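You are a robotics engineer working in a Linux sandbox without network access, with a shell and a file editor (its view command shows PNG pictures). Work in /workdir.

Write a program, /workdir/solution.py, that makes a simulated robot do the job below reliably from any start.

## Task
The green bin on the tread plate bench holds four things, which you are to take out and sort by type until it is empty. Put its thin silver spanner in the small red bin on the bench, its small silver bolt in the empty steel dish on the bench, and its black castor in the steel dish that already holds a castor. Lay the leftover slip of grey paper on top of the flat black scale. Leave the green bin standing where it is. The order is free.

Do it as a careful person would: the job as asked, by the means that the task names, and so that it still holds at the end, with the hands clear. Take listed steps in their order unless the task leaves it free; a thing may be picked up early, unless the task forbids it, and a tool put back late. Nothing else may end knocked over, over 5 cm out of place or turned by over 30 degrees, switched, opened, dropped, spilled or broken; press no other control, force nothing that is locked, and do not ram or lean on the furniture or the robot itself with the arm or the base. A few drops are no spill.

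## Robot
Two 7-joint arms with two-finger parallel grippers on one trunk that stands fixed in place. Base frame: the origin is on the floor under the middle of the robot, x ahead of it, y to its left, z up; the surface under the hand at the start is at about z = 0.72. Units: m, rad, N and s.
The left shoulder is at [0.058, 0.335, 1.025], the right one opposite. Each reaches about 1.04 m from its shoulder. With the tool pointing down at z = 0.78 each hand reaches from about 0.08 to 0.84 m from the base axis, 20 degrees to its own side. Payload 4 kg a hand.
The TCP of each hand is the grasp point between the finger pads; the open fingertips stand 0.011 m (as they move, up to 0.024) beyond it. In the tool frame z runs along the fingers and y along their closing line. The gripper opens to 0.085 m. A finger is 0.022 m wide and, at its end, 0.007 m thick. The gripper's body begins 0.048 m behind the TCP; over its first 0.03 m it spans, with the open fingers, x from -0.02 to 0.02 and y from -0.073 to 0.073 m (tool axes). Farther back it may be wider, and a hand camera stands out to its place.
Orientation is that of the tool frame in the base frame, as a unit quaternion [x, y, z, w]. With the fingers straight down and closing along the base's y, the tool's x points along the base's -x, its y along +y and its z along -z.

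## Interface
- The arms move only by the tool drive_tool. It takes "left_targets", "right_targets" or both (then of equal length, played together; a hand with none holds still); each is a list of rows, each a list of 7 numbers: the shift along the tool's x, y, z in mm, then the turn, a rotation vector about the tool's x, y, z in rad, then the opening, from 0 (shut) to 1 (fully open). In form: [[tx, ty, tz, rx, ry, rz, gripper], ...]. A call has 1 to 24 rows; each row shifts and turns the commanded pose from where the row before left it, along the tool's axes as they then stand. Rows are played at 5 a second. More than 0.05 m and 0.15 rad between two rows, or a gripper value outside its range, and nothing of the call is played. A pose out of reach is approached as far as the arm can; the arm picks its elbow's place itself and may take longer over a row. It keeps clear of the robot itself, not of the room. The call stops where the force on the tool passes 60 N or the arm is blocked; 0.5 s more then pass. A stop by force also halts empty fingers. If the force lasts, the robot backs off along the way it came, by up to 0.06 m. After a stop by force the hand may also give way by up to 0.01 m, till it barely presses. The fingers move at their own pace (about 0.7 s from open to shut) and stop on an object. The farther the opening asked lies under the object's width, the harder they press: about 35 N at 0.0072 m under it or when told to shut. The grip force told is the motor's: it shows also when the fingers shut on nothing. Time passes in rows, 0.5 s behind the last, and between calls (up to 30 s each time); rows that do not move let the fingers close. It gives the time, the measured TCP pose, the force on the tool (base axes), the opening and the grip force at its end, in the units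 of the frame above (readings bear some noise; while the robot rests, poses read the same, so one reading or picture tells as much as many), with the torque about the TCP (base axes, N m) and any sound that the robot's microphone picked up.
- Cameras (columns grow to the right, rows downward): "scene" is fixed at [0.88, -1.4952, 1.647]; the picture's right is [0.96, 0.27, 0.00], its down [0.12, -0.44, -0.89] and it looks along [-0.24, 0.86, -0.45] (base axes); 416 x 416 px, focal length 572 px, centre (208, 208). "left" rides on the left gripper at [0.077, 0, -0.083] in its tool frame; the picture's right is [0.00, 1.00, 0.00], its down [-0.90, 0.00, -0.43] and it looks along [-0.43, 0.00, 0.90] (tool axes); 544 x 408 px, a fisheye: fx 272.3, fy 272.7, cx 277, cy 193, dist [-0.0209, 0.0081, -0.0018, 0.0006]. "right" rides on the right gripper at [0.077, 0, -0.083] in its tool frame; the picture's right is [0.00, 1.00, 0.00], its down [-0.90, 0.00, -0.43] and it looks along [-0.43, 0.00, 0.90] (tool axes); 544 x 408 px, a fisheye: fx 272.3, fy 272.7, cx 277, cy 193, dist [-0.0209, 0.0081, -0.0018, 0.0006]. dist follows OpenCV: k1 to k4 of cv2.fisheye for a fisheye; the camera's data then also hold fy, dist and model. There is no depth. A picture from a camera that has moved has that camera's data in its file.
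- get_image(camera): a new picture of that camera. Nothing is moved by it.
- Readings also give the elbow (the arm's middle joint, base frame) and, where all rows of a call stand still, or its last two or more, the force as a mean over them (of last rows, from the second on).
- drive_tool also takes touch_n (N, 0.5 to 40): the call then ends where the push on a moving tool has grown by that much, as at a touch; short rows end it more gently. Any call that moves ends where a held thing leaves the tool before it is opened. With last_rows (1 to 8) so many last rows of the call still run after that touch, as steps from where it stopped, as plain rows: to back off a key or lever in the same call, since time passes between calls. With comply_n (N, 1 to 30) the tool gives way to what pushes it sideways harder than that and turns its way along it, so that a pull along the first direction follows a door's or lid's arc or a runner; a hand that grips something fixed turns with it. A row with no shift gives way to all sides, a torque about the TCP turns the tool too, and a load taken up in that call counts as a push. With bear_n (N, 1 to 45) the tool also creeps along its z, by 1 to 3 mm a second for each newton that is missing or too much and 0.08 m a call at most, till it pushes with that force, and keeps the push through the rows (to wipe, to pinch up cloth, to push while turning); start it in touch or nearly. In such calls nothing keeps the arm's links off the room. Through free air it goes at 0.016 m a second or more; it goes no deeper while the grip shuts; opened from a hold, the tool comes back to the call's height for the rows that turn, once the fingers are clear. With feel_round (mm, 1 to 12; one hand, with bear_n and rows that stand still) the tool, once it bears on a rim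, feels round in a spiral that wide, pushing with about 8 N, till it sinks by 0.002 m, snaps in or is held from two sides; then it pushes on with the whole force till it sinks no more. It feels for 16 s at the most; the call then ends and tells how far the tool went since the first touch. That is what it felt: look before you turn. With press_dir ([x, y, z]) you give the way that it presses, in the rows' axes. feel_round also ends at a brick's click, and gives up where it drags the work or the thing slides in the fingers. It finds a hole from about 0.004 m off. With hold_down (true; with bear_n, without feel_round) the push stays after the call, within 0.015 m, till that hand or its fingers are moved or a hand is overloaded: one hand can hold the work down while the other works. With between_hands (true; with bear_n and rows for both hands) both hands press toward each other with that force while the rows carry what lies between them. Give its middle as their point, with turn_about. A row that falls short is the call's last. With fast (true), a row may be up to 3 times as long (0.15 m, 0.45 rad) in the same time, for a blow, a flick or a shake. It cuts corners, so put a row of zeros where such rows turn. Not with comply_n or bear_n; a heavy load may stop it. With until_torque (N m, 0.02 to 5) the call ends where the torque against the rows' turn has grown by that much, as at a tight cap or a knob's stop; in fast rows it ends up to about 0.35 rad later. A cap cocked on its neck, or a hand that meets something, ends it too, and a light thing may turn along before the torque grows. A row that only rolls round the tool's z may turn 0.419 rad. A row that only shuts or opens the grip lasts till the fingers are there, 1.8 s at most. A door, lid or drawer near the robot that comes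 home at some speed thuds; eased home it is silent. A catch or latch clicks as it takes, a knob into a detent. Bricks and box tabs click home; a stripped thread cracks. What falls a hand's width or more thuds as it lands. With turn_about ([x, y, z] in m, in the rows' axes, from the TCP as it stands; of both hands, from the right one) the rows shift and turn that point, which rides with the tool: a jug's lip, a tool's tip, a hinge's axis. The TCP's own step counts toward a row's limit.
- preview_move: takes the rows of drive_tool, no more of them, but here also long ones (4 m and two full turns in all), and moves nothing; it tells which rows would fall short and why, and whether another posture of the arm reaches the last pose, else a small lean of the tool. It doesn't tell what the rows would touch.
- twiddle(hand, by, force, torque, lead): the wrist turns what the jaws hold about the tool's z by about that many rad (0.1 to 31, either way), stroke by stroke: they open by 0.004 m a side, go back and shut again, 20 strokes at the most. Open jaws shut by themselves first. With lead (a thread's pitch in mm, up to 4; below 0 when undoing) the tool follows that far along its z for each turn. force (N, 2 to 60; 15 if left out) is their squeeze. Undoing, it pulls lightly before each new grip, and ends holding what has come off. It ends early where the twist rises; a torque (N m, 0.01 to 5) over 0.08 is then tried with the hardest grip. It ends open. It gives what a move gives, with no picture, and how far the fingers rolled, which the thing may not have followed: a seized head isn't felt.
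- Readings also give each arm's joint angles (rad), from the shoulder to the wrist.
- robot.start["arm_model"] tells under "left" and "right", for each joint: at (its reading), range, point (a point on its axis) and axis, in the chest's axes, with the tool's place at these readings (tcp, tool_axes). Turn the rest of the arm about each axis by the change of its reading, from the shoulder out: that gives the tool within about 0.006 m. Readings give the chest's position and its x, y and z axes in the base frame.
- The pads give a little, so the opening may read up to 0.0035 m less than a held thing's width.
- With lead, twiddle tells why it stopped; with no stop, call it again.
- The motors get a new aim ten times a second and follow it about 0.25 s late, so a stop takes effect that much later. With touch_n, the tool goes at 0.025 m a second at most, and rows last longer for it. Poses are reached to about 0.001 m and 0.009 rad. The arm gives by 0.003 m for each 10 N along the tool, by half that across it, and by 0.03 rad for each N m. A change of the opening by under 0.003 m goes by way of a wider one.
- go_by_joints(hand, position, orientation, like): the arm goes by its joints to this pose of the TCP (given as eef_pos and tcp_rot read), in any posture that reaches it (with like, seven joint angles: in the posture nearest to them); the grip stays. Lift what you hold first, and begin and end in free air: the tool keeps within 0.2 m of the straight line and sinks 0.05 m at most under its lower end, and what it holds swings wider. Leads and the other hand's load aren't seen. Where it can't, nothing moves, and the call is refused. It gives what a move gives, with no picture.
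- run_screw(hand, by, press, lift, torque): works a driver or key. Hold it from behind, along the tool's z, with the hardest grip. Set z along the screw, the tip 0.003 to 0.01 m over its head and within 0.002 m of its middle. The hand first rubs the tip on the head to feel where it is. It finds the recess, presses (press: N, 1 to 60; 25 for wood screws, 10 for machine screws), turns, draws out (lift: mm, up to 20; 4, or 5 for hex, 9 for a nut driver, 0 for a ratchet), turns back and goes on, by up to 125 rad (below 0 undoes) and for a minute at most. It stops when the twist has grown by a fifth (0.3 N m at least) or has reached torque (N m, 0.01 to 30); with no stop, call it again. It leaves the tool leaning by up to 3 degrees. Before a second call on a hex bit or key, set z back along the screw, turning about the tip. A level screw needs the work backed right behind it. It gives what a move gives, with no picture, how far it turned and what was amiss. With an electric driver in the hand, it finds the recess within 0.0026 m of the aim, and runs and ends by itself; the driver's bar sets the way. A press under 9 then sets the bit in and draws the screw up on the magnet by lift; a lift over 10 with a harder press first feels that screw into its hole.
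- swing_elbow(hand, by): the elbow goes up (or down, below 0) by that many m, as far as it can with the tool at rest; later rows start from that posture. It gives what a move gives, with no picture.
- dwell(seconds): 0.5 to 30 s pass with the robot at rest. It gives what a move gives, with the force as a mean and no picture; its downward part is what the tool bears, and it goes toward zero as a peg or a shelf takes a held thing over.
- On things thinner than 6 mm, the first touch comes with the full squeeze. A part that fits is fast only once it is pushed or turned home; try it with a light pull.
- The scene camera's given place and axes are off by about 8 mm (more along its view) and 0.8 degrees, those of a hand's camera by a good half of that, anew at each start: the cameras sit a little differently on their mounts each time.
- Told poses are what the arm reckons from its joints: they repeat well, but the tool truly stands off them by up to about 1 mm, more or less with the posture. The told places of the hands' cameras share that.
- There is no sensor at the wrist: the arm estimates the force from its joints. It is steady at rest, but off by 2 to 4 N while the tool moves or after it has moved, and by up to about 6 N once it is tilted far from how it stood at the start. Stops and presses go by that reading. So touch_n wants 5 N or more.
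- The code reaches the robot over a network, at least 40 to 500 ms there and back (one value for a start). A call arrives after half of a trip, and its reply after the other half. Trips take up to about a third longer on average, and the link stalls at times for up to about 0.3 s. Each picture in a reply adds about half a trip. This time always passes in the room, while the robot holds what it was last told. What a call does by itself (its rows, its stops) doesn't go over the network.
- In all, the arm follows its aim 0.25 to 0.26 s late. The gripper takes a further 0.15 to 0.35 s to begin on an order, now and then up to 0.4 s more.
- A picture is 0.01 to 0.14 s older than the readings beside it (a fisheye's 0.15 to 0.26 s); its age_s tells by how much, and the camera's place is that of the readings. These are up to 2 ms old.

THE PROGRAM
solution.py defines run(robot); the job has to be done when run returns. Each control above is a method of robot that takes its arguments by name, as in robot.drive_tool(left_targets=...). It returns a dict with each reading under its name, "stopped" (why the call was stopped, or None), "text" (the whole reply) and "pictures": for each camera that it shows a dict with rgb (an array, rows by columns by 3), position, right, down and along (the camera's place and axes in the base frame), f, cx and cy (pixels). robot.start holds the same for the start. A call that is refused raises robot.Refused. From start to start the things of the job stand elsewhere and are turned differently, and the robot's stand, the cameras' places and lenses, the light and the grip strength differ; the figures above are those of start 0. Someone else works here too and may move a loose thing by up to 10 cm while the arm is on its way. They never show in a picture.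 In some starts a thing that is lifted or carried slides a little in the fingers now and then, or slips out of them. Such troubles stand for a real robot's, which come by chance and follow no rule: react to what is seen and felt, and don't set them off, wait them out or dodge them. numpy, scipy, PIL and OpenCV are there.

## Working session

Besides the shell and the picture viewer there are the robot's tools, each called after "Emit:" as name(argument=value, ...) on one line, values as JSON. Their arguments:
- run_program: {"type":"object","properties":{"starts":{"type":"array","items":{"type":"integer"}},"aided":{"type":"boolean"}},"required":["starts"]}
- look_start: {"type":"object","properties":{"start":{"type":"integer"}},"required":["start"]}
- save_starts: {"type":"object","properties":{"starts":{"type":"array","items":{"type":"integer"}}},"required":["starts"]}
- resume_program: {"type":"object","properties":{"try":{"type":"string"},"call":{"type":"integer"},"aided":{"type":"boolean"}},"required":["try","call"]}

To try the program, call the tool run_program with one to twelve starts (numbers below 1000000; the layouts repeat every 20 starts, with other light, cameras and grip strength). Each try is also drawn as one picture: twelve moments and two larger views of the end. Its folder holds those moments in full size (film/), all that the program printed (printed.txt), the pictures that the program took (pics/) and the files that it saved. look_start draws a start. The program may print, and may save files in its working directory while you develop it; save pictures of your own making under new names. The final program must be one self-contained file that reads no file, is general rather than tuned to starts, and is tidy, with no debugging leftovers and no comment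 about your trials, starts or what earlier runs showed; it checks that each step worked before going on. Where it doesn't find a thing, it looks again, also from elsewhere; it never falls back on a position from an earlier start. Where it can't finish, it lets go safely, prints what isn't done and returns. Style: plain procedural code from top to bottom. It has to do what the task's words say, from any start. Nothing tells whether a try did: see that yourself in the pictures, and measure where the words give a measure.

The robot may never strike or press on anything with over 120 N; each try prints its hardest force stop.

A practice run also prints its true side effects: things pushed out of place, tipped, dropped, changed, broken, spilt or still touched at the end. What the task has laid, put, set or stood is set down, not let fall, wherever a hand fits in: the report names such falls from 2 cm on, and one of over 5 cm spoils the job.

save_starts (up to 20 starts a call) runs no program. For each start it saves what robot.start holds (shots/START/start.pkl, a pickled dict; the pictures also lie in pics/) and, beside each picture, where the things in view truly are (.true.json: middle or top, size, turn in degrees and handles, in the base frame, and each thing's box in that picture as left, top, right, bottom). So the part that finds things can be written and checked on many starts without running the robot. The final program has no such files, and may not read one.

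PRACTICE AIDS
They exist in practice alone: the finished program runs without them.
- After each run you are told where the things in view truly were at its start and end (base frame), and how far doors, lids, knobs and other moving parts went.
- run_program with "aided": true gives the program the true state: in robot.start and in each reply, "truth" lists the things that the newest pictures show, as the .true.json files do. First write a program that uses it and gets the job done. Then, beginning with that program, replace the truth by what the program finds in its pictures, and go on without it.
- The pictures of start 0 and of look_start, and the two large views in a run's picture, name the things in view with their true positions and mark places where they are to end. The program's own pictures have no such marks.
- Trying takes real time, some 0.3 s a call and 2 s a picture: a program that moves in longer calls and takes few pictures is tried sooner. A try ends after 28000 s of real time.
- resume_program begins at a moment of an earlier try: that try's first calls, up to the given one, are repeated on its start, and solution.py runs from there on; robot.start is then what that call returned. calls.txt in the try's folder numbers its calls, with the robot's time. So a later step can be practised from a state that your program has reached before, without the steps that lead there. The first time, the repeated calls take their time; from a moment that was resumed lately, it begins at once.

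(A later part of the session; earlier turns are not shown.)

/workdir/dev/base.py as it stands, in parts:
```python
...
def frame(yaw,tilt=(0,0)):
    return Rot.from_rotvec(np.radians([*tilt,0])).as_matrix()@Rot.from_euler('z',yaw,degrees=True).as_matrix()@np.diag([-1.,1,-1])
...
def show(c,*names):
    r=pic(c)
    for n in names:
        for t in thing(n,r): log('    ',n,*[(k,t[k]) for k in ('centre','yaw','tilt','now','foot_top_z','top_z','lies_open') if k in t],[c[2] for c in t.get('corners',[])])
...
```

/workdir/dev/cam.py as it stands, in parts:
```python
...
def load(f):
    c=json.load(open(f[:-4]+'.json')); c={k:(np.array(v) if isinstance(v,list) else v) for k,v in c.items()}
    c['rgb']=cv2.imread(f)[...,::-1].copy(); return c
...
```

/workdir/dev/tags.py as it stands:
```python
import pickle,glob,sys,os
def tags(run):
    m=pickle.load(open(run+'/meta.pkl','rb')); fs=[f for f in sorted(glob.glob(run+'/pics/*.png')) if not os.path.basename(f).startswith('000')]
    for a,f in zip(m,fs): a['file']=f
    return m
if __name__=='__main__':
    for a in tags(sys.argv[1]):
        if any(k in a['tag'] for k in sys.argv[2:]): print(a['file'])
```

```bash
cd /workdir; for s in 9 17; do echo == $s; grep -v EVENT runs/008_start$s/log.txt | sed 's/stopped in row//; s/the held thing left/LEFT/; s/  */ /g' | cut -c1-120; done
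```

```text
== 9
grip t=31.5 [0.4753 0.0374 0.7674] yaw 269.8 [0. 0.2] F [0.9, -1.3, 3.2] gap 0.0297 gf 35.6 []
gripped t=31.5 [0.475 0.037 0.767] rel [14. -0. 41.] tilt 0 yaw -90.0 gap 0.0297 35.6 []
up t=33.1 [0.476 0.037 0.819] rel [13. -0. 41.] tilt 0 yaw -90.0 gap 0.0297 35.0 []
up t=34.7 [0.476 0.037 0.87 ] rel [14. 0. 41.] tilt 0 yaw -90.0 gap 0.0297 35.6 []
up t=36.3 [0.476 0.037 0.92 ] rel [14. -0. 42.] tilt 0 yaw -90.0 gap 0.0297 35.3 []
up t=37.9 [0.476 0.038 0.96 ] rel [14. 0. 41.] tilt 0 yaw -90.0 gap 0.0297 35.0 []
carry t=39.3 [0.505 0.04 0.96 ] rel [14. -0. 41.] tilt 0 yaw -90.0 gap 0.0297 34.8 []
carry t=41.1 [0.504 0.139 0.96 ] rel [14. 1. 41.] tilt 0 yaw -90.0 gap 0.0297 35.4 []
carry t=42.9 [0.505 0.04 0.96 ] rel [14. 0. 41.] tilt 1 yaw -90.0 gap 0.0297 34.9 []
carry t=44.7 [0.505 0.14 0.961] rel [13. 0. 41.] tilt 0 yaw -90.0 gap 0.0297 35.4 []
carry t=46.5 [0.505 0.04 0.96 ] rel [14. -0. 41.] tilt 0 yaw -90.0 gap 0.0297 35.6 []
carry t=48.3 [0.505 0.141 0.959] rel [13. -1. 41.] tilt 0 yaw -90.0 gap 0.0297 35.2 []
carry t=50.3 [0.444 0.26 0.959] rel [14. 0. 41.] tilt 0 yaw -90.0 gap 0.0297 35.2 []
grip t=58.9 [0.6449 0.2704 0.7697] yaw 269.9 [0. 0.] F [-1.8, -0.9, 0.8] gap 0.0508 gf 0.0 []
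grip t=86.8 [0.5194 0.0252 0.7486] yaw 270.2 [0.2 0. ] F [1.5, -1.7, -1.2] gap 0.0135 gf 37.2 []
gripped mode 0 t=86.8 [0.519 0.025 0.749] rel [-1. 1. 21.] tilt 1 yaw -89.0 gap 0.0135 37.2 []
 up t=88.2 [0.52 0.023 0.78 ] rel [-1. 1. 21.] tilt 1 yaw -89.0 gap 0.0135 36.7 []
 up t=89.8 [0.504 0.025 0.821] rel [-2. 1. 21.] tilt 0 yaw -90.0 gap 0.0135 36.9 []
 up t=91.2 [0.506 0.024 0.859] rel [-2. 0. 20.] tilt 1 yaw -89.0 gap 0.0135 36.5 []
 up t=92.8 [0.504 0.023 0.9 ] rel [-1. 2. 20.] tilt 1 yaw -89.0 gap 0.0135 36.4 []
 up t=94.3 [0.505 0.074 0.899] rel [-2. 1. 20.] tilt 0 yaw -89.0 gap 0.0135 36.9 []
 up t=96.0 [0.505 0.024 0.901] rel [-2. 1. 22.] tilt 0 yaw -89.0 gap 0.0135 36.7 []
 up t=97.5 [0.505 0.074 0.899] rel [-2. 1. 20.] tilt 1 yaw -89.0 gap 0.0135 37.1 []
 up t=99.2 [0.504 0.024 0.9 ] rel [-2. 1. 21.] tilt 1 yaw -89.0 gap 0.0135 36.6 []
grip t=104.4 [0.5155 0.0235 0.7485] yaw 270.0 [-0.2 0. ] F [2.3, -1.2, 1.5] gap 0.0343 gf 0.0 []
gripped mode 1 t=130.4 [0.506 0.023 0.748] rel [-1. 1. 20.] tilt 1 yaw -88.0 gap 0.0135 36.5 []
 up t=131.8 [0.506 0.021 0.775] rel [-1. 1. 20.] tilt 1 yaw -88.0 gap 0.0135 36.8 []
 up t=133.4 [0.505 0.022 0.82 ] rel [-1. 1. 20.] tilt 1 yaw -88.0 gap 0.0135 36.7 []
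 up t=134.8 [0.506 0.023 0.86 ] rel [-1. 0. 20.] tilt 1 yaw -88.0 gap 0.0135 36.9 []
 up t=136.4 [0.504 0.021 0.9 ] rel [-1. 1. 20.] tilt 1 yaw -88.0 gap 0.0135 36.3 []
 up t=138.0 [0.505 0.072 0.9 ] rel [-2. 1. 20.] tilt 1 yaw -88.0 gap 0.0135 36.7 []
 up t=139.6 [0.505 0.021 0.9 ] rel [-1. 1. 21.] tilt 1 yaw -88.0 gap 0.0135 37.0 []
 up t=141.2 [0.505 0.072 0.9 ] rel [-1. 0. 20.] tilt 1 yaw -88.0 gap 0.0135 36.2 []
 up t=142.8 [0.505 0.021 0.901] rel [-1. 1. 21.] tilt 1 yaw -88.0 gap 0.0135 36.3 []
grip t=147.8 [0.5153 0.0229 0.7515] yaw 271.1 [-0.1 -0.1] F [0.3, -0.3, -0.6] gap 0.0343 gf 0.0 []
grip t=171.1 [0.5063 0.0185 0.7491] yaw 272.1 [-0.1 0.6] F [0.1, -2.9, -0.9] gap 0.0135 gf 36.6 []
gripped mode 0 t=171.1 [0.506 0.018 0.749] rel [-0. 1. 21.] tilt 1 yaw -87.0 gap 0.0135 36.6 []
 up t=172.5 [0.507 0.019 0.779] rel [-0. 1. 21.] tilt 1 yaw -87.0 gap 0.0135 36.2 []
 up t=174.1 [0.505 0.018 0.82 ] rel [-1. 1. 21.] tilt 1 yaw -88.0 gap 0.0135 37.2 []
 up t=175.7 [0.505 0.019 0.86 ] rel [ 0. 1. 21.] tilt 1 yaw -87.0 gap 0.0135 36.9 []
 up t=177.1 [0.505 0.018 0.901] rel [-0. 1. 22.] tilt 1 yaw -87.0 gap 0.0135 36.6 []
 up t=178.6 [0.504 0.069 0.899] rel [-0. 1. 21.] tilt 1 yaw -87.0 gap 0.0135 36.8 []
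 up t=180.2 [0.505 0.018 0.9 ] rel [-1. 1. 23.] tilt 1 yaw -87.0 gap 0.0135 36.7 []
 up t=181.8 [0.505 0.068 0.9 ] rel [-2. 1. 23.] tilt 1 yaw -88.0 gap 0.0135 36.7 []
 up t=183.4 [0.505 0.019 0.9 ] rel [-2. 1. 23.] tilt 1 yaw -87.0 gap 0.0135 36.6 []
grip t=188.6 [0.5158 0.0183 0.7502] yaw 272.1 [0.2 0. ] F [-1.0, -3.1, -1.0] gap 0.0337 gf 0.0 []
gripped mode 1 t=214.6 [0.507 0.017 0.748] rel [-0. 0. 20.] tilt 1 yaw -86.0 gap 0.0135 37.1 []
 up t=216.0 [0.507 0.016 0.777] rel [-0. 1. 20.] tilt 1 yaw -86.0 gap 0.0135 37.1 []
 up t=217.6 [0.505 0.016 0.819] rel [-0. 1. 19.] tilt 1 yaw -86.0 gap 0.0135 36.4 []
 up t=219.2 [0.505 0.017 0.86 ] rel [-0. 0. 21.] tilt 1 yaw -86.0 gap 0.0135 36.9 []
 up t=220.6 [0.505 0.016 0.9 ] rel [-0. 0. 20.] tilt 0 yaw -86.0 gap 0.0135 37.1 []
 up t=222.2 [0.504 0.066 0.9 ] rel [-0. 0. 21.] tilt 1 yaw -86.0 gap 0.0135 36.9 []
 up t=223.8 [0.505 0.017 0.9 ] rel [-1. 1. 20.] tilt 0 yaw -86.0 gap 0.0135 36.6 []
 up t=226.1 [0.506 0.066 0.901] rel [-0. 1. 20.] tilt 0 yaw -86.0 gap 0.0135 36.6 []
 up t=227.7 [0.504 0.017 0.9 ] rel [-1. 1. 20.] tilt 0 yaw -86.0 gap 0.0135 37.0 []
grip t=233.7 [0.5147 0.0169 0.747 ] yaw 273.0 [0.2 0. ] F [1.2, -2.8, 0.0] gap 0.0343 gf 0.1 []
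grip t=257.8 [0.5096 0.0165 0.7486] yaw 273.6 [ 0. -0.2] F [1.7, -3.7, -1.8] gap 0.0135 gf 37.0 []
gripped mode 0 t=257.8 [0.51 0.016 0.749] rel [-1. 1. 21.] tilt 1 yaw -85.0 gap 0.0135 37.0 []
 up t=259.2 [0.508 0.017 0.78 ] rel [-1. 1. 21.] tilt 1 yaw -85.0 gap 0.0135 37.3 []
 up t=260.6 [0.505 0.016 0.82 ] rel [-0. 0. 21.] tilt 1 yaw -85.0 gap 0.0135 36.8 []
 up t=262.2 [0.505 0.016 0.86 ] rel [-0. 0. 21.] tilt 1 yaw -85.0 gap 0.0135 37.3 []
 up t=263.6 [0.505 0.017 0.9 ] rel [ 0. 1. 22.] tilt 1 yaw -85.0 gap 0.0135 37.3 []
 up t=265.2 [0.504 0.067 0.899] rel [-1. 1. 21.] tilt 1 yaw -85.0 gap 0.0135 36.7 []
 up t=266.8 [0.506 0.017 0.9 ] rel [-1. 1. 21.] tilt 1 yaw -85.0 gap 0.0135 36.6 []
 up t=268.4 [0.505 0.066 0.9 ] rel [-0. 1. 21.] tilt 1 yaw -85.0 gap 0.0135 36.8 []
 up t=270.0 [0.505 0.016 0.9 ] rel [-0. 1. 21.] tilt 1 yaw -85.0 gap 0.0135 37.1 []
grip t=275.2 [0.5153 0.0167 0.7485] yaw 274.0 [-0.2 -0.3] F [1.6, 1.0, -1.0] gap 0.0337 gf 0.0 []
gripped mode 1 t=302.4 [0.51 0.018 0.748] rel [-2. 0. 20.] tilt 1 yaw -84.0 gap 0.0135 36.6 []
 up t=303.8 [0.509 0.016 0.775] rel [-2. 1. 20.] tilt 1 yaw -84.0 gap 0.0135 36.8 []
 up t=305.4 [0.505 0.016 0.82 ] rel [-2. 0. 20.] tilt 1 yaw -84.0 gap 0.0135 37.2 []
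 up t=307.0 [0.505 0.016 0.86 ] rel [-1. 1. 21.] tilt 1 yaw -84.0 gap 0.0135 36.9 []
 up t=308.6 [0.504 0.017 0.9 ] rel [-2. 1. 20.] tilt 1 yaw -84.0 gap 0.0135 36.9 []
 up t=310.2 [0.505 0.067 0.899] rel [-4. 1. 21.] tilt 1 yaw -84.0 gap 0.0135 36.9 []
 up t=311.8 [0.505 0.016 0.9 ] rel [-4. 1. 23.] tilt 1 yaw -84.0 gap 0.0135 36.5 []
 up t=313.4 [0.505 0.068 0.9 ] rel [-4. 1. 22.] tilt 1 yaw -84.0 gap 0.0135 36.4 []
 up t=315.0 [0.505 0.015 0.9 ] rel [-3. 1. 22.] tilt 1 yaw -84.0 gap 0.0135 36.5 []
grip t=320.0 [0.5155 0.0173 0.7501] yaw 274.6 [ 0. -0.2] F [0.4, -1.0, -0.3] gap 0.0343 gf 0.1 []
grip t=343.1 [0.5104 0.0131 0.7492] yaw 274.9 [-0. 0.2] F [-1.1, -1.4, -0.8] gap 0.0135 gf 37.1 []
gripped mode 0 t=343.1 [0.51 0.013 0.749] rel [ 1. 1. 21.] tilt 1 yaw -85.0 gap 0.0135 37.1 []
 up t=344.5 [0.51 0.014 0.78 ] rel [ 1. 1. 21.] tilt 1 yaw -84.0 gap 0.0135 36.8 []
 up t=346.1 [0.505 0.013 0.82 ] rel [ 1. 1. 22.] tilt 0 yaw -84.0 gap 0.0135 36.8 []
 up t=347.7 [0.505 0.013 0.86 ] rel [ 1. 1. 21.] tilt 1 yaw -84.0 gap 0.0135 36.3 []
 up t=349.1 [0.504 0.013 0.9 ] rel [ 1. 1. 21.] tilt 1 yaw -84.0 gap 0.0135 37.3 []
 up t=350.7 [0.506 0.063 0.9 ] rel [ 1. 1. 22.] tilt 1 yaw -84.0 gap 0.0135 37.0 []
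 up t=352.3 [0.504 0.014 0.9 ] rel [ 1. 1. 21.] tilt 1 yaw -84.0 gap 0.0135 36.3 []
 up t=353.9 [0.505 0.063 0.9 ] rel [ 1. 1. 22.] tilt 1 yaw -84.0 gap 0.0135 36.6 []
 up t=355.4 [0.505 0.013 0.9 ] rel [ 1. 0. 21.] tilt 1 yaw -84.0 gap 0.0135 37.5 []
grip t=360.8 [0.515 0.0142 0.7501] yaw 274.9 [0. 0.] F [-0.6, -2.1, -1.8] gap 0.0337 gf 0.0 []
gripped mode 1 t=387.8 [0.511 0.013 0.748] rel [ 1. 1. 20.] tilt 1 yaw -84.0 gap 0.0135 36.6 []
 up t=389.2 [0.511 0.012 0.777] rel [ 0. 1. 20.] tilt 1 yaw -83.0 gap 0.0135 37.3 []
 up t=390.8 [0.504 0.012 0.819] rel [ 1. 1. 20.] tilt 1 yaw -83.0 gap 0.0135 37.2 []
 up t=392.4 [0.506 0.012 0.861] rel [ 0. 1. 21.] tilt 1 yaw -83.0 gap 0.0135 36.7 []
 up t=393.7 [0.505 0.013 0.9 ] rel [ 1. 1. 20.] tilt 1 yaw -83.0 gap 0.0135 36.1 []
 up t=395.3 [0.505 0.062 0.9 ] rel [ 0. 1. 21.] tilt 1 yaw -83.0 gap 0.0135 36.6 []
 up t=396.9 [0.505 0.013 0.899] rel [ 0. 0. 20.] tilt 1 yaw -83.0 gap 0.0135 37.2 []
 up t=398.5 [0.505 0.063 0.9 ] rel [-0. 1. 20.] tilt 1 yaw -83.0 gap 0.0135 37.0 []
 up t=400.1 [0.505 0.012 0.901] rel [ 0. 1. 21.] tilt 1 yaw -83.0 gap 0.0135 37.0 []
grip t=405.2 [0.5157 0.012 0.7482] yaw 276.0 [-0.1 -0.1] F [1.3, -1.1, -1.1] gap 0.0337 gf 0.0 []
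== 17
grip t=32.5 [0.4258 0.0376 0.7672] yaw 270.2 [ 0. -0.2] F [-1.2, 0.6, 0.5] gap 0.0304 gf 38.5 []
gripped t=32.5 [0.426 0.038 0.767] rel [13. 0. 41.] tilt 0 yaw -90.0 gap 0.0304 38.5 []
up t=34.3 [0.427 0.037 0.82 ] rel [12. -0. 44.] tilt 5 yaw -89.0 gap 0.0296 38.8 []
up t=36.1 [0.426 0.037 0.87 ] rel [11. -0. 44.] tilt 5 yaw -89.0 gap 0.0296 38.8 []
up t=38.0 [0.425 0.037 0.92 ] rel [12. 1. 44.] tilt 5 yaw -89.0 gap 0.0296 39.1 []
up t=39.8 [0.427 0.037 0.96 ] rel [12. 0. 44.] tilt 5 yaw -89.0 gap 0.0296 38.8 []
carry t=41.5 [0.456 0.04 0.959] rel [11. 0. 43.] tilt 5 yaw -89.0 gap 0.0296 39.2 []
carry t=43.5 [0.454 0.14 0.961] rel [12. 1. 44.] tilt 5 yaw -89.0 gap 0.0296 38.7 []
carry t=45.5 [0.455 0.04 0.96 ] rel [12. 0. 44.] tilt 5 yaw -89.0 gap 0.0296 38.9 []
carry t=47.6 [0.456 0.141 0.96 ] rel [12. -0. 44.] tilt 5 yaw -89.0 gap 0.0296 38.4 []
carry t=49.6 [0.454 0.04 0.96 ] rel [10. 0. 49.] tilt 7 yaw -89.0 gap 0.0296 39.6 []
carry t=51.8 [0.456 0.141 0.96 ] rel [10. 0. 49.] tilt 7 yaw -89.0 gap 0.0296 38.7 []
carry t=54.0 [0.395 0.26 0.961] rel [10. 0. 53.] tilt 8 yaw -89.0 gap 0.0296 39.4 []
grip t=62.9 [0.5945 0.2703 0.7782] yaw 269.9 [-0.2 -0.2] F [-1.4, 0.2, -1.4] gap 0.0507 gf 0.1 []
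grip t=92.5 [0.47 0.0251 0.7494] yaw 270.0 [0.3 0. ] F [1.5, -0.9, -0.5] gap 0.0137 gf 38.9 []
gripped mode 0 t=92.5 [0.47 0.025 0.749] rel [-2. 1. 21.] tilt 1 yaw -89.0 gap 0.0137 38.9 []
 up t=94.1 [0.47 0.025 0.78 ] rel [-2. 1. 22.] tilt 0 yaw -89.0 gap 0.0137 39.2 []
 up t=95.9 [0.455 0.026 0.82 ] rel [-4. 8. 92.] tilt 1 yaw -90.0 gap 0.0 23.5 []
gripped mode 1 t=123.0 [0.456 0.023 0.748] rel [-1. 1. 20.] tilt 1 yaw -89.0 gap 0.0137 38.4 []
 up t=124.7 [0.454 0.021 0.777] rel [-0. 0. 21.] tilt 1 yaw -89.0 gap 0.0137 39.2 []
 up t=126.6 [0.455 0.022 0.82 ] rel [-1. 1. 21.] tilt 1 yaw -89.0 gap 0.0137 38.4 []
 up t=128.5 [0.455 0.022 0.86 ] rel [-1. 0. 20.] tilt 1 yaw -89.0 gap 0.0137 39.3 []
 up t=130.1 [0.456 0.022 0.9 ] rel [-0. 0. 20.] tilt 1 yaw -89.0 gap 0.0137 39.6 []
 up t=131.9 [0.455 0.072 0.9 ] rel [-1. 0. 21.] tilt 1 yaw -89.0 gap 0.0137 38.4 []
 up t=134.0 [0.455 0.021 0.9 ] rel [-1. 1. 21.] tilt 1 yaw -89.0 gap 0.0137 38.9 []
 up t=135.8 [0.455 0.073 0.9 ] rel [-1. 1. 21.] tilt 1 yaw -89.0 gap 0.0137 38.8 []
 up t=137.7 [0.455 0.021 0.9 ] rel [-0. 1. 21.] tilt 1 yaw -89.0 gap 0.0137 38.8 []
grip t=143.3 [0.466 0.0226 0.7482] yaw 270.0 [0. 0.] F [0.6, -0.7, 0.5] gap 0.0344 gf 0.0 []
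grip t=167.5 [0.4556 0.0221 0.7486] yaw 270.9 [0.1 0.2] F [0.7, -0.7, 0.8] gap 0.0137 gf 38.5 []
gripped mode 0 t=167.5 [0.456 0.022 0.749] rel [-1. 0. 21.] tilt 1 yaw -88.0 gap 0.0137 38.5 []
 up t=169.2 [0.455 0.022 0.781] rel [-1. 0. 21.] tilt 1 yaw -88.0 gap 0.0137 38.9 []
 up t=170.9 [0.456 0.022 0.82 ] rel [-1. 1. 21.] tilt 1 yaw -88.0 gap 0.0137 38.3 []
 up t=172.8 [0.454 0.022 0.86 ] rel [-1. 1. 21.] tilt 0 yaw -88.0 gap 0.0137 38.6 []
 up t=174.6 [0.456 0.021 0.9 ] rel [-1. 0. 21.] tilt 0 yaw -88.0 gap 0.0137 38.6 []
 up t=176.4 [0.454 0.072 0.9 ] rel [-1. 0. 21.] tilt 1 yaw -88.0 gap 0.0137 38.6 []
 up t=178.3 [0.455 0.022 0.9 ] rel [-1. 1. 21.] tilt 1 yaw -88.0 gap 0.0137 38.6 []
 up t=180.2 [0.456 0.072 0.9 ] rel [-2. 0. 21.] tilt 1 yaw -88.0 gap 0.0137 38.4 []
 up t=182.1 [0.454 0.022 0.9 ] rel [-1. 1. 21.] tilt 1 yaw -88.0 gap 0.0137 39.1 []
grip t=187.4 [0.466 0.0225 0.7504] yaw 271.0 [-0.2 -0.3] F [0.0, 0.1, 1.8] gap 0.0344 gf 0.1 []
gripped mode 1 t=215.3 [0.457 0.019 0.748] rel [ 1. 1. 20.] tilt 1 yaw -88.0 gap 0.0137 38.6 []
 up t=216.9 [0.456 0.018 0.778] rel [ 1. 1. 21.] tilt 1 yaw -88.0 gap 0.0137 39.3 []
 up t=218.8 [0.456 0.019 0.82 ] rel [ 0. 0. 21.] tilt 1 yaw -88.0 gap 0.0137 39.0 []
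 up t=220.7 [0.455 0.019 0.86 ] rel [-0. 1. 20.] tilt 1 yaw -87.0 gap 0.0137 38.8 []
 up t=222.3 [0.455 0.018 0.9 ] rel [-0. 1. 21.] tilt 1 yaw -88.0 gap 0.0137 39.1 []
 up t=224.1 [0.455 0.069 0.9 ] rel [-0. 1. 21.] tilt 1 yaw -88.0 gap 0.0137 39.1 []
 up t=225.9 [0.455 0.019 0.9 ] rel [ 0. 0. 21.] tilt 1 yaw -87.0 gap 0.0137 38.7 []
 up t=227.8 [0.455 0.068 0.9 ] rel [ 0. 1. 20.] tilt 1 yaw -87.0 gap 0.0137 39.0 []
 up t=229.7 [0.455 0.019 0.901] rel [ 0. 0. 21.] tilt 1 yaw -87.0 gap 0.0137 38.7 []
grip t=235.2 [0.4655 0.0195 0.7483] yaw 271.9 [-0.1 -0.1] F [-0.6, -0.7, 0.4] gap 0.0336 gf 0.0 []
grip t=259.4 [0.4583 0.0196 0.7495] yaw 273.0 [-0.2 0.2] F [0.4, -0.2, 0.8] gap 0.0137 gf 39.3 []
gripped mode 0 t=259.4 [0.458 0.02 0.75 ] rel [-1. 1. 21.] tilt 1 yaw -86.0 gap 0.0137 39.3 []
 up t=261.1 [0.457 0.019 0.78 ] rel [-1. 1. 22.] tilt 1 yaw -86.0 gap 0.0137 38.6 []
 up t=262.8 [0.455 0.02 0.819] rel [-1. 1. 22.] tilt 1 yaw -86.0 gap 0.0137 38.6 []
 up t=264.6 [0.455 0.02 0.86 ] rel [-0. 1. 22.] tilt 1 yaw -86.0 gap 0.0137 38.4 []
 up t=266.5 [0.455 0.019 0.9 ] rel [-1. 0. 22.] tilt 1 yaw -86.0 gap 0.0137 38.5 []
 up t=268.3 [0.455 0.07 0.899] rel [-1. 1. 22.] tilt 1 yaw -86.0 gap 0.0137 38.6 []
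 up t=270.1 [0.455 0.02 0.901] rel [-1. 1. 22.] tilt 1 yaw -86.0 gap 0.0137 38.4 []
 up t=272.0 [0.455 0.07 0.9 ] rel [-1. 1. 22.] tilt 1 yaw -86.0 gap 0.0137 38.3 []
 up t=273.8 [0.455 0.019 0.9 ] rel [-1. 0. 22.] tilt 1 yaw -86.0 gap 0.0137 39.0 []
grip t=279.5 [0.4649 0.0194 0.7496] yaw 272.9 [-0.1 -0.2] F [1.5, -0.3, 0.7] gap 0.0344 gf 0.1 []
gripped mode 1 t=307.8 [0.459 0.018 0.748] rel [-0. 0. 20.] tilt 1 yaw -86.0 gap 0.0137 39.0 []
 up t=309.4 [0.459 0.017 0.777] rel [ 0. 0. 20.] tilt 1 yaw -85.0 gap 0.0137 39.2 []
 up t=311.3 [0.455 0.018 0.82 ] rel [ 0. 0. 21.] tilt 1 yaw -85.0 gap 0.0137 38.1 []
 up t=313.1 [0.454 0.017 0.86 ] rel [-0. 1. 20.] tilt 0 yaw -86.0 gap 0.0137 38.7 []
 up t=314.8 [0.455 0.018 0.901] rel [-0. 1. 21.] tilt 1 yaw -85.0 gap 0.0137 38.2 []
 up t=316.6 [0.454 0.067 0.899] rel [-0. 0. 21.] tilt 0 yaw -85.0 gap 0.0137 38.9 []
 up t=318.5 [0.455 0.018 0.9 ] rel [-0. 0. 20.] tilt 1 yaw -85.0 gap 0.0137 39.0 []
 up t=320.6 [0.456 0.067 0.9 ] rel [-0. 0. 21.] tilt 0 yaw -85.0 gap 0.0137 38.7 []
 up t=322.5 [0.455 0.018 0.901] rel [ 0. 1. 21.] tilt 0 yaw -85.0 gap 0.0137 38.9 []
grip t=328.0 [0.4652 0.0173 0.7483] yaw 274.4 [-0.2 -0. ] F [-0.8, 1.2, 1.5] gap 0.0344 gf 0.1 []
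grip t=351.8 [0.4597 0.0179 0.7486] yaw 274.8 [-0.1 -0.1] F [-0.7, -1.2, 0.8] gap 0.0137 gf 38.2 []
gripped mode 0 t=351.8 [0.46 0.018 0.749] rel [-1. 1. 21.] tilt 1 yaw -84.0 gap 0.0137 38.2 []
 up t=353.4 [0.459 0.017 0.781] rel [-1. 1. 21.] tilt 1 yaw -84.0 gap 0.0137 38.6 []
 up t=355.1 [0.455 0.017 0.82 ] rel [-1. 1. 21.] tilt 1 yaw -84.0 gap 0.0137 39.2 []
 up t=356.7 [0.456 0.017 0.86 ] rel [-1. 0. 21.] tilt 1 yaw -84.0 gap 0.0137 38.9 []
 up t=358.6 [0.455 0.017 0.899] rel [-1. 1. 21.] tilt 1 yaw -84.0 gap 0.0137 38.7 []
 up t=360.4 [0.454 0.068 0.9 ] rel [-2. 0. 21.] tilt 1 yaw -84.0 gap 0.0137 39.2 []
 up t=362.2 [0.456 0.018 0.9 ] rel [-2. 0. 23.] tilt 1 yaw -84.0 gap 0.0137 38.7 []
 up t=364.1 [0.454 0.068 0.9 ] rel [-3. 0. 22.] tilt 1 yaw -84.0 gap 0.0137 39.1 []
 up t=365.9 [0.456 0.017 0.901] rel [-2. 0. 23.] tilt 1 yaw -84.0 gap 0.0137 38.1 []
grip t=371.4 [0.4648 0.0182 0.7503] yaw 274.6 [-0.1 -0.1] F [0.5, 0.0, 0.9] gap 0.0344 gf 0.1 []
gripped mode 1 t=398.3 [0.461 0.015 0.748] rel [-0. 0. 20.] tilt 1 yaw -83.0 gap 0.0137 39.2 []
 up t=401.0 [0.461 0.015 0.777] rel [-0. 0. 49.] tilt 1 yaw -84.0 gap 0.0 31.3 [' 2 (right hand): LEFT the tool;']
```

```bash
cd /workdir
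mkdir -p src; cat > src/a_head.py <<'E'
import cv2
import numpy as np
from scipy.optimize import least_squares, minimize
from scipy.spatial.transform import Rotation

BENCH = 0.72
E
cat > src/c_camera.py <<'E'


# ---------------------------------------------------------------- cameras

def fingertip(width):
    """How far the fingertips stand beyond the TCP at an opening; they move on an arc."""
    return np.sqrt(0.05715 ** 2 - (width / 2 - 0.005) ** 2) - 0.0321


def camera_pose(view, mount=None):
    """Place and axes of a view's camera, corrected for how it sits on its mount."""
    mount = MOUNT[view["hand"]] if mount is None else mount
    axes = view["axes"]
    return view["position"] + axes @ mount[:3], axes @ Rotation.from_rotvec(mount[3:6]).as_matrix()


def project(view, points, mount=None):
    """Pixels (column, row) of points of the base frame."""
    origin, axes = camera_pose(view, mount)
    local = (np.asarray(points) - origin) @ axes
    radius = np.hypot(local[..., 0], local[..., 1]) + 1e-9
    angle = np.arctan2(radius, local[..., 2])
    bent = angle * np.polyval([*view["dist"][::-1], 1], angle ** 2)
    return local[..., :2] * (bent / radius)[..., None] * view["focal"] + view["centre"]


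def on_plane(view, pixels, z, mount=None):
    """The points at height z that these pixels show."""
    origin, axes = camera_pose(view, mount)
    flat = (np.asarray(pixels) - view["centre"]) / view["focal"]
    bent = np.hypot(flat[..., 0], flat[..., 1])[..., None] + 1e-9
    angle = bent
    for _ in range(4):
        angle = bent / np.polyval([*view["dist"][::-1], 1], angle ** 2)
    rays = np.concatenate([flat / bent * np.sin(angle), np.cos(angle)], -1) @ axes.T
    return origin + rays * (z - origin[2]) / rays[..., 2:]


def make_view(hand, picture, width):
    view = {"hand": hand, "rgb": np.float32(picture["rgb"]), "position": np.array(picture["position"]),
            "axes": np.array([picture["right"], picture["down"], picture["along"]]).T,
            "focal": np.array([picture["f"], picture["fy"]]),
            "centre": np.array([picture["cx"], picture["cy"]]), "dist": picture["dist"]}
    return view


def grid(centre, half, cell):
    """A level square of map cells; rows run along x and columns along y."""
    steps = np.arange(-round(half / cell), round(half / cell) + 1) * cell
    return np.stack(np.meshgrid(centre[0] + steps, centre[1] + steps, indexing="ij"), -1)


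def lift(xy, z):
    return np.concatenate([xy, np.broadcast_to(z, xy.shape[:-1])[..., None]], -1)


def sample(image, pixels):
    pixels = np.float32(pixels)
    return cv2.remap(image, pixels[..., 0], pixels[..., 1], cv2.INTER_LINEAR)


def blur(image, sigma):
    return cv2.GaussianBlur(image, (0, 0), sigma)
E
cat > dev/lab.py <<'E'
import sys,json,pickle,glob,os,numpy as np,cv2
sys.path.insert(0,'/workdir/dev')
from tags import tags
def lib(*parts):
    g={}
    exec(''.join(open(f).read() for f in sorted(glob.glob('/workdir/src/*.py')) if not parts or os.path.basename(f)[0] in parts),g); return g
def picture(f):
    c=json.load(open(f[:-4]+'.json')); c['rgb']=cv2.imread(f)[...,::-1].copy(); return c
def save(ims,cols,out='/workdir/dev/s.png',sc=1):
    ims=[np.uint8(np.clip(i if i.ndim==3 else np.dstack([i]*3),0,255)) for i in ims]
    h=max(i.shape[0] for i in ims); w=max(i.shape[1] for i in ims)
    ims=[cv2.copyMakeBorder(i,0,h-i.shape[0]+2,0,w-i.shape[1]+2,0) for i in ims]
    while len(ims)%cols: ims.append(ims[0]*0)
    im=np.vstack([np.hstack(ims[i:i+cols]) for i in range(0,len(ims),cols)])
    cv2.imwrite(out,cv2.resize(im,None,fx=sc,fy=sc,interpolation=cv2.INTER_AREA if sc<1 else cv2.INTER_CUBIC)[...,::-1])
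STARTS=(1,2,3,4,5,6,7,9,10,11,17,19)
E
cat > dev/t1.py <<'E'
from lab import *
g=lib(); g['MOUNT']={'left':np.zeros(6),'right':np.zeros(6)}; globals().update({k:v for k,v in g.items() if k[0]!='_'})
ims=[]
for s in (4,):
  for a in tags(f'/workdir/runs/007_start{s}'):
    if a['tag']=='survey':
        v=make_view(a['hand'],picture(a['file']),a['gap']); G=grid((0.55,0.3 if a['hand']=='left' else -0.3),0.3,0.0015)
        ims.append(sample(v['rgb'],project(v,lift(G,BENCH))))
save(ims,4)
E
cd dev; python3 t1.py; cat ../runs/007_start4/pics/003_left.json
```

```text
cat: ../runs/007_start4/pics/003_left.json: No such file or directory
```

View /workdir/dev/s.png

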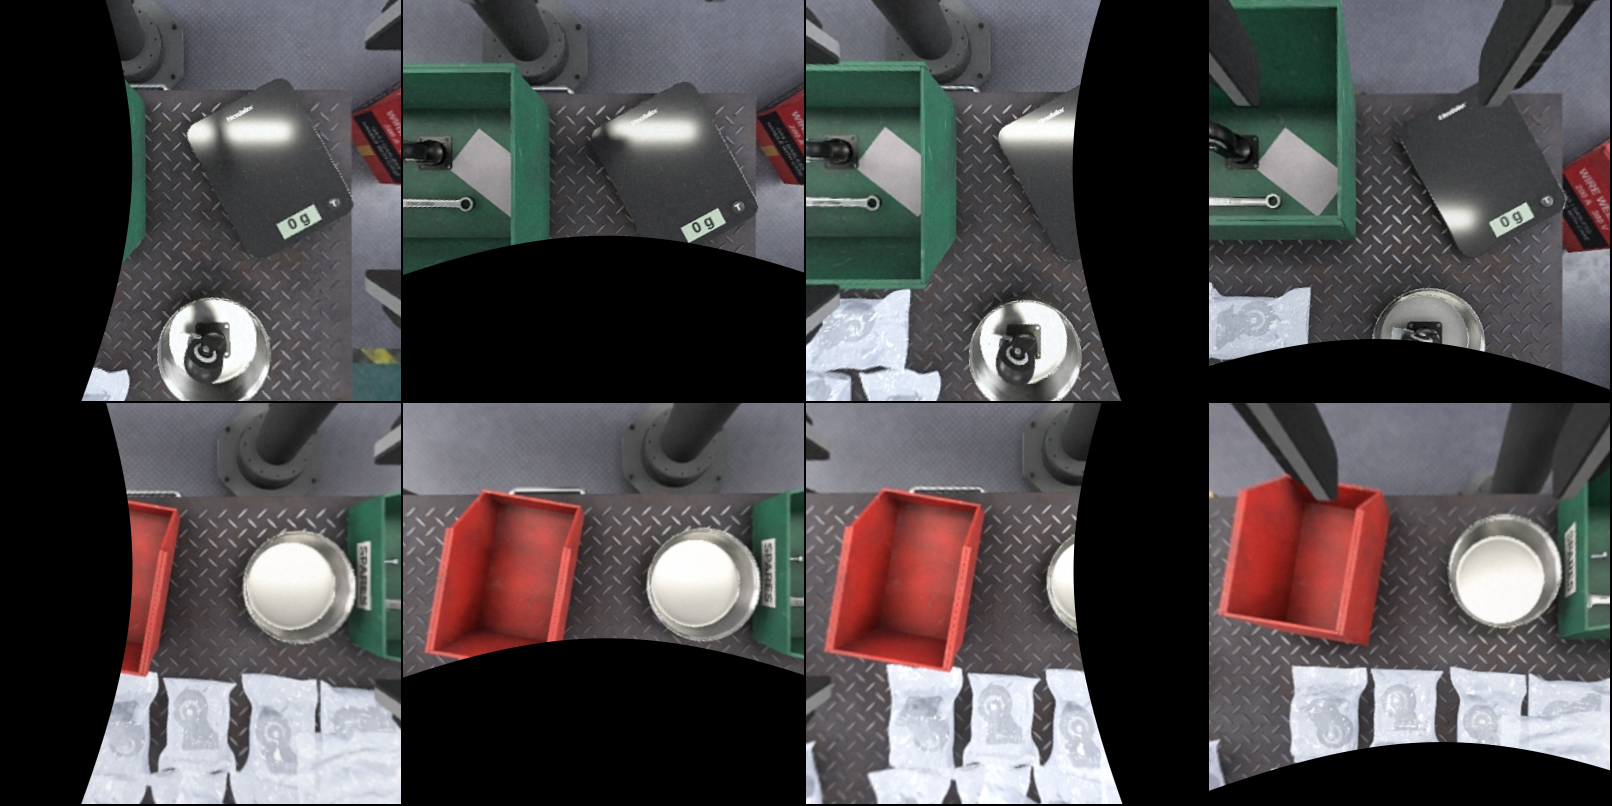

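```bash
cd /workdir; python3 - <<'E'
s=open('src/c_camera.py').read()
s=s.replace('''def camera_pose''','''def gripper_boxes(width):
    """The hand as boxes in the tool frame: rows of low x, y, z and high x, y, z."""
    tip, inner = fingertip(width), width / 2
    wide, knuckle = min(inner + 0.037, 0.073), min(inner + 0.063, 0.073)
    return np.array([
        [-0.011, inner, tip - 0.040, 0.011, inner + 0.012, tip],
        [-0.011, -inner - 0.012, tip - 0.040, 0.011, -inner, tip],
        [-0.020, inner, tip - 0.065, 0.020, wide, tip - 0.040],
        [-0.020, -wide, tip - 0.065, 0.020, -inner, tip - 0.040],
        [-0.020, -knuckle, -0.095, 0.020, knuckle, tip - 0.065],
        [-0.038, -0.038, -0.150, 0.038, 0.038, -0.088],
        [-0.055, -0.020, -0.120, -0.037, 0.020, -0.075],
        [0.038, -0.022, -0.150, 0.100, 0.022, -0.078],
        [-0.050, -0.050, -0.300, 0.092, 0.050, -0.150]])


def camera_pose''',1)
s=s.replace('''def make_view(hand, picture, width):''','''def make_view(hand, picture, tcp, axes, width):
    """A picture with its camera data and a mask of the pixels that the hand leaves clear."""''')
s=s.replace('''picture["dist"]}
    return view''','''picture["dist"]}
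    rows, columns = np.indices(view["rgb"].shape[:2])
    clear = np.uint8(np.hypot(columns - view["centre"][0], rows - view["centre"][1]) < 280)
    for box in gripper_boxes(width)[:5]:
        corners = np.array(np.meshgrid(*box.reshape(2, 3).T)).reshape(3, -1).T
        cv2.fillConvexPoly(clear, cv2.convexHull(np.int32(project(view, tcp + corners @ axes.T))), 0)
    view["clear"] = np.float32(cv2.erode(clear, np.ones((15, 15), np.uint8)))
    return view''')
s+='''

def rectify(view, image, xy, z):
    """An image of a view as it lies on the level plane at z, and where that plane is in sight."""
    pixels = project(view, lift(xy, z))
    return sample(image, pixels), sample(view["clear"], pixels) > 0.99


def tread_matches(views, xy, size, search):
    """Pairs of pixels of two views that show the same patch of the bench."""
    maps, matches = [], []
    for view in views:
        grey, seen = rectify(view, view["rgb"].mean(2), xy, BENCH)
        detail = blur(grey, 0.8) - blur(grey, 4)
        maps.append((detail / np.sqrt(blur(detail ** 2, 6) + 4), seen))
    cell, span = xy[1, 0, 0] - xy[0, 0, 0], size + search
    for i, j in zip(*np.triu_indices(len(views), 1)):
        spots, shifts = [], []
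        for r in range(span, len(xy) - span, size):
            for c in range(span, len(xy) - span, size):
                patch = np.s_[r - size:r + size + 1, c - size:c + size + 1]
                window = np.s_[r - span:r + span + 1, c - span:c + span + 1]
                if not (maps[i][1][patch].all() and maps[j][1][window].all()):
                    continue
                fit = cv2.matchTemplate(maps[j][0][window], maps[i][0][patch], cv2.TM_CCOEFF_NORMED)
                a, b = np.unravel_index(fit.argmax(), fit.shape)
                if fit[a, b] > 0.55 and 0 < a < 2 * search and 0 < b < 2 * search:
                    fine = [(t[2] - t[0]) / (4 * t[1] - 2 * t[0] - 2 * t[2])
                            for t in (fit[a - 1:a + 2, b], fit[a, b - 1:b + 2])]
                    spots.append(xy[r, c])
                    shifts.append((np.array([a, b]) - search + fine) * cell)
        if spots:
            matches.append((views[i], project(views[i], lift(np.array(spots), BENCH)),
                            views[j], project(views[j], lift(np.add(spots, shifts), BENCH))))
    return matches


def calibrate(hand, views, centre):
    """Find how a camera sits on its mount: its views of the bench have to agree."""
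    xy = grid(centre, 0.24, 0.0015)

    def misfit(mount):
        gaps = [(on_plane(a, pa, BENCH, mount) - on_plane(b, pb, BENCH, mount))[:, :2].ravel()
                for a, pa, b, pb in matches]
        return np.concatenate([*gaps, mount[:3] * 0.08, mount[3:] * 0.05])

    for size, search, scale in ((24, 13, 0.002), (12, 4, 0.0006), (12, 2, 0.0003)):
        matches = tread_matches(views, xy, size, search)
        fit = least_squares(misfit, MOUNT[hand], loss="cauchy", f_scale=scale, x_scale=0.005)
        MOUNT[hand] = fit.x
    return np.sum(np.abs(fit.fun) < 0.0006) // 2, np.median(np.abs(fit.fun)),len(fit.fun)//2
'''
open('src/c_camera.py','w').write(s)
E
cat >> dev/lab.py <<'E'
from scipy.spatial.transform import Rotation
def view_of(g,a):
    v=g['make_view'](a['hand'],picture(a['file']),np.array(a['pos']),Rotation.from_quat(a['rot']).as_matrix(),a['gap']); v['meta']=a; return v
E
cat > dev/t1.py <<'E'
from lab import *
import time
g=lib(); g['MOUNT']={}; globals().update({k:v for k,v in g.items() if k[0]!='_'})
out={}
for s in STARTS:
  M=tags(f'/workdir/runs/007_start{s}')
  for h in ('left','right'):
    MOUNT[h]=np.zeros(6); t=time.time()
    vs=[view_of(g,a) for a in M if a['tag']=='survey' and a['hand']==h]
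    r=calibrate(h,vs,(0.55,0.3 if h=='left' else -0.3)); out[s,h]=MOUNT[h]
    print(s,h,(MOUNT[h][:3]*1000).round(1),np.degrees(MOUNT[h][3:]).round(2),r[0],r[2],'%.2f'%(r[1]*1000),'%.1fs'%(time.time()-t))
pickle.dump(out,open('mounts.pkl','wb'))
M=tags(f'/workdir/runs/007_start19')
vs=[view_of(g,a) for a in M if a['tag'] in('near castor','near paper','near bolt','held castor','bin bolt','held spanner')]
save([v['rgb']*(0.6+0.4*v['clear'][...,None])+(1-v['clear'][...,None])*[60,0,0] for v in vs],3)
E
cd dev; python3 t1.py
```

```text
1 left [-1.3 -2.7 -0. ] [ 0.71 -0.38 -0.01] 843 938 0.15 1.0s
1 right [ 0.3 -2.3  3.9] [-0.26  0.4  -0.18] 561 789 0.35 1.0s
2 left [ 6.   2.  -9.6] [-0.05  0.18  0.15] 477 672 0.30 1.0s
2 right [-1.8 -2.7 -8. ] [-0.13  0.24  0.08] 575 746 0.32 0.9s
3 left [1.9 0.3 0.9] [ 0.27 -0.05 -0.01] 895 1084 0.22 0.9s
3 right [ 2.7 -4.  10.8] [ 0.12 -0.02  0.21] 719 899 0.18 0.9s
4 left [-3.2  3.4  1.7] [0.04 0.25 0.  ] 709 821 0.17 0.9s
4 right [ 0.9 -1.  -1.5] [-0.04  0.19  0.4 ] 816 1022 0.27 0.9s
5 left [ 1.5 -1.7  1.3] [-0.47 -0.04 -0.11] 955 1208 0.22 0.9s
5 right [-0.1  2.9 -7.4] [-0.33 -0.25 -0.06] 811 966 0.18 1.0s
6 left [-2.4  0.4 11.9] [-0.52  0.61 -0.56] 541 653 0.15 0.9s
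6 right [ 0.  -0.7 -0.1] [-0.04  0.16 -0.33] 728 950 0.24 1.0s
7 left [ 0.2 -1.8 -2. ] [-0.3   0.3  -0.22] 647 816 0.20 0.9s
7 right [-0.2 -0.9 -2.4] [-0.25 -0.44 -0.29] 621 876 0.24 0.9s
9 left [-2.1 -1.9  7.7] [-0.22  0.18 -0.01] 683 815 0.20 0.9s
9 right [0.8 3.3 4.9] [-0.13 -0.09 -0.11] 675 832 0.22 0.9s
10 left [0.1 1.9 6.7] [ 0.16 -0.12  0.06] 663 795 0.22 1.1s
10 right [-0.4 -2.9 -2.1] [ 0.29 -0.6   0.16] 689 848 0.23 1.3s
11 left [ 1.4  0.  -0.6] [0.17 0.54 0.03] 751 1057 0.32 1.3s
11 right [-0.5 -3.4  4.7] [-0.16  0.02 -0.25] 483 800 0.44 1.3s
17 left [ 2.   2.5 -1.3] [ 0.09 -0.28 -0.08] 977 1145 0.20 1.3s
17 right [-0.8  4.2  0.7] [ 0.16 -0.06 -0.25] 759 983 0.24 1.3s
19 left [2.6 0.8 2. ] [ 0.01  0.34 -0.05] 840 1034 0.15 1.3s
19 right [ 0.1  2.3 -3. ] [ 0.13 -0.2   0.05] 760 1011 0.29 1.3s
```

View /workdir/dev/s.png

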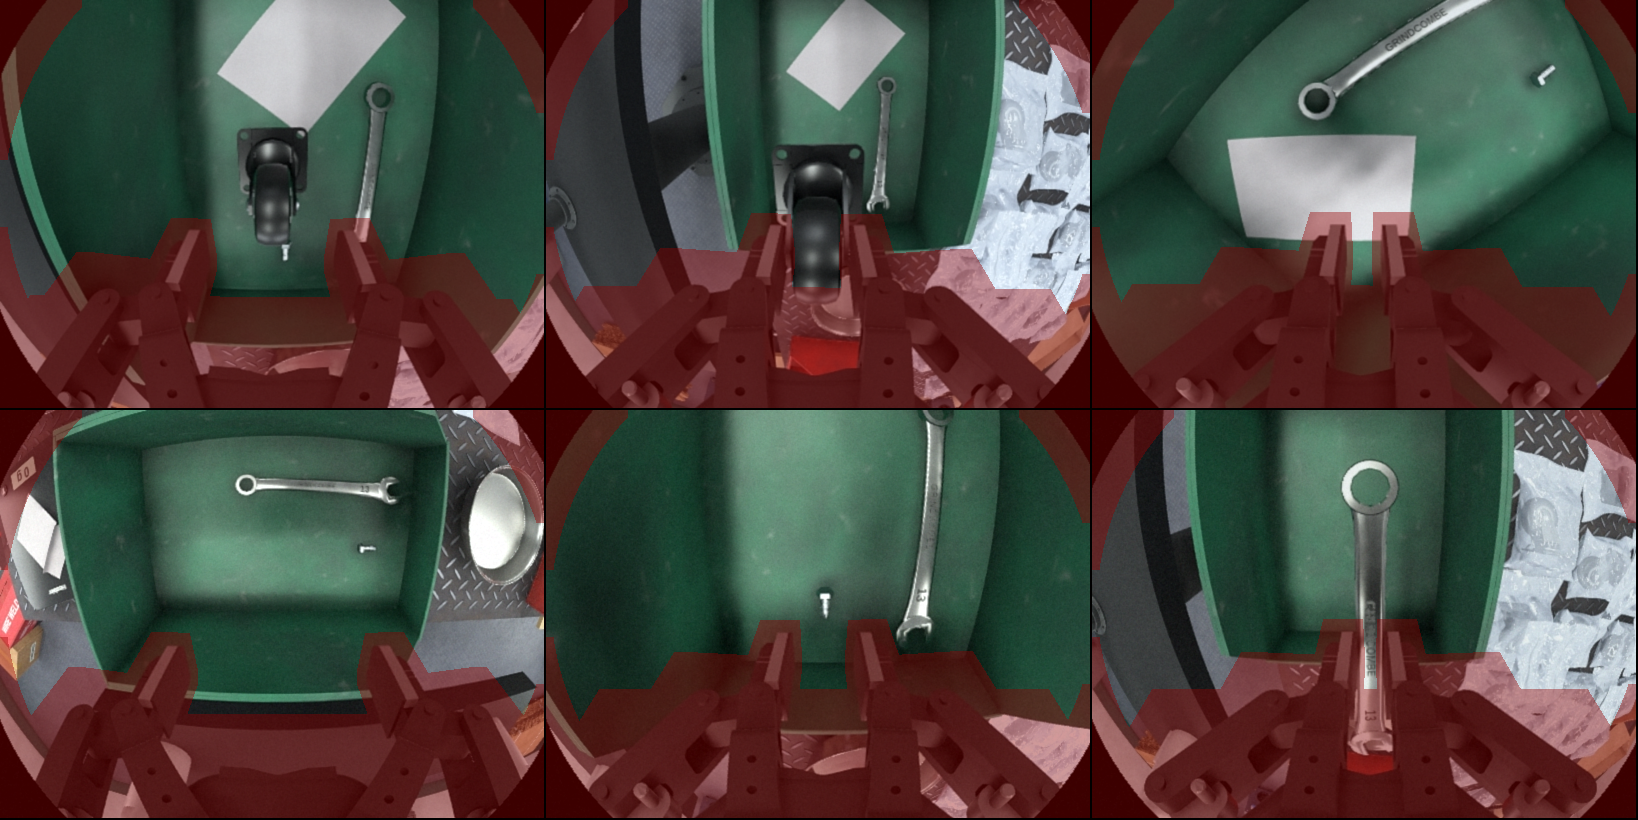

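```bash
cd /workdir/dev; cat > t2.py <<'E'
from lab import *
g=lib(); g['MOUNT']={}; globals().update({k:v for k,v in g.items() if k[0]!='_'})
MO=pickle.load(open('mounts.pkl','rb')); ims=[]
for s in STARTS:
  M=tags(f'/workdir/runs/007_start{s}'); line=[]
  for a in M:
    if a['tag'] not in ('bin castor','bin paper','near paper'): continue
    if a['tag']=='near paper' and any('near' in l for l in line): continue
    for h in ('left','right'): MOUNT[h]=MO[s,h]
    v=view_of(g,a); t=a['truth']['paper scrap']; b=a['truth']['large green spares bin']['centre']
    rgb=blur(v['rgb'],1.0); gr=(rgb[...,1]-rgb[...,0])/(rgb[...,1]+rgb[...,0]+12)
    if a['tag']=='bin castor':
        xy=grid(b,0.15,0.001); im,seen=rectify(v,gr,xy,0.724); ims.append(im[40:260]*600+60); col,_=rectify(v,v['rgb'],xy,0.724); ims.append(col[40:260])
        pap=np.median(im[140:160,210:230]); fl=np.percentile(im[70:110,40:100],[1,50]); line.append('paper %.3f floor %s'%(pap,fl.round(2))); continue
    xy=grid(t['centre'],0.085,0.0005); im,seen=rectify(v,gr,xy,0.7245)
    n,l,st,_=cv2.connectedComponentsWithStats(np.uint8((im<0.10)&seen)); m=l==l[170+30,170+0]
    p=xy[m]; c=np.array(t['own_corners'])[:,:2]; u=c[0]-c[1]; u/=np.linalg.norm(u); w=np.array([-u[1],u[0]]); c0=c.mean(0)
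    e=[np.percentile((p-c0)@d,[0.05,99.95])*1000 for d in (u,w)]
    line.append('%s u %.1f %.1f w %.1f %.1f'%(a['tag'][:4],e[0][0]+60,e[0][1]-60,e[1][0]+37.5,e[1][1]-37.5))
  print(s,' | '.join(line))
save(ims,6,sc=0.85)
E
python3 t2.py
```

```text
1 paper 0.019 floor [0.03 0.23] | bin  u -0.4 0.2 w 0.2 1.3 | near u -0.7 -0.7 w 0.7 1.2
2 paper 0.008 floor [0.03 0.22] | bin  u -2.1 -0.1 w -0.9 1.4 | near u -1.6 -0.8 w -0.3 0.9
3 paper -0.008 floor [0.01 0.19] | bin  u -1.9 0.8 w -0.8 2.2 | near u -1.1 0.4 w 0.3 2.2
4 paper -0.012 floor [0.   0.18] | bin  u -1.4 1.0 w -1.4 1.1 | near u -0.0 1.1 w -0.1 1.3
5 paper 0.008 floor [0.02 0.22] | bin  u -1.2 0.1 w -0.2 1.6 | near u -0.6 0.2 w 0.6 1.7
6 paper 0.018 floor [0.04 0.23] | bin  u -0.6 -0.2 w 0.0 1.0 | near u -0.3 -0.5 w 0.1 0.4
7 paper -0.004 floor [0.02 0.21] | bin  u -2.4 -0.5 w -0.5 2.0 | near u -1.8 -0.8 w -0.3 1.0
9 paper -0.010 floor [0.   0.21] | bin  u -1.2 0.3 w -0.7 1.3 | near u -0.6 0.0 w -0.1 1.3
10 paper 0.010 floor [0.02 0.23] | bin  u -1.7 0.5 w -0.2 2.2 | near u -1.8 -0.2 w 0.2 1.7
11 paper 0.006 floor [0.02 0.21] | bin  u -1.3 0.6 w 1.4 3.8 | near u -1.1 -0.0 w 1.9 3.7
17 paper 0.012 floor [0.02 0.22] | bin  u -0.6 0.1 w -1.3 -0.1 | near u -0.2 -0.3 w -0.2 0.1
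19 paper -0.002 floor [0.02 0.2 ] | bin  u -2.5 -0.6 w -1.9 0.3 | near u -1.3 -0.8 w -0.9 0.0
```

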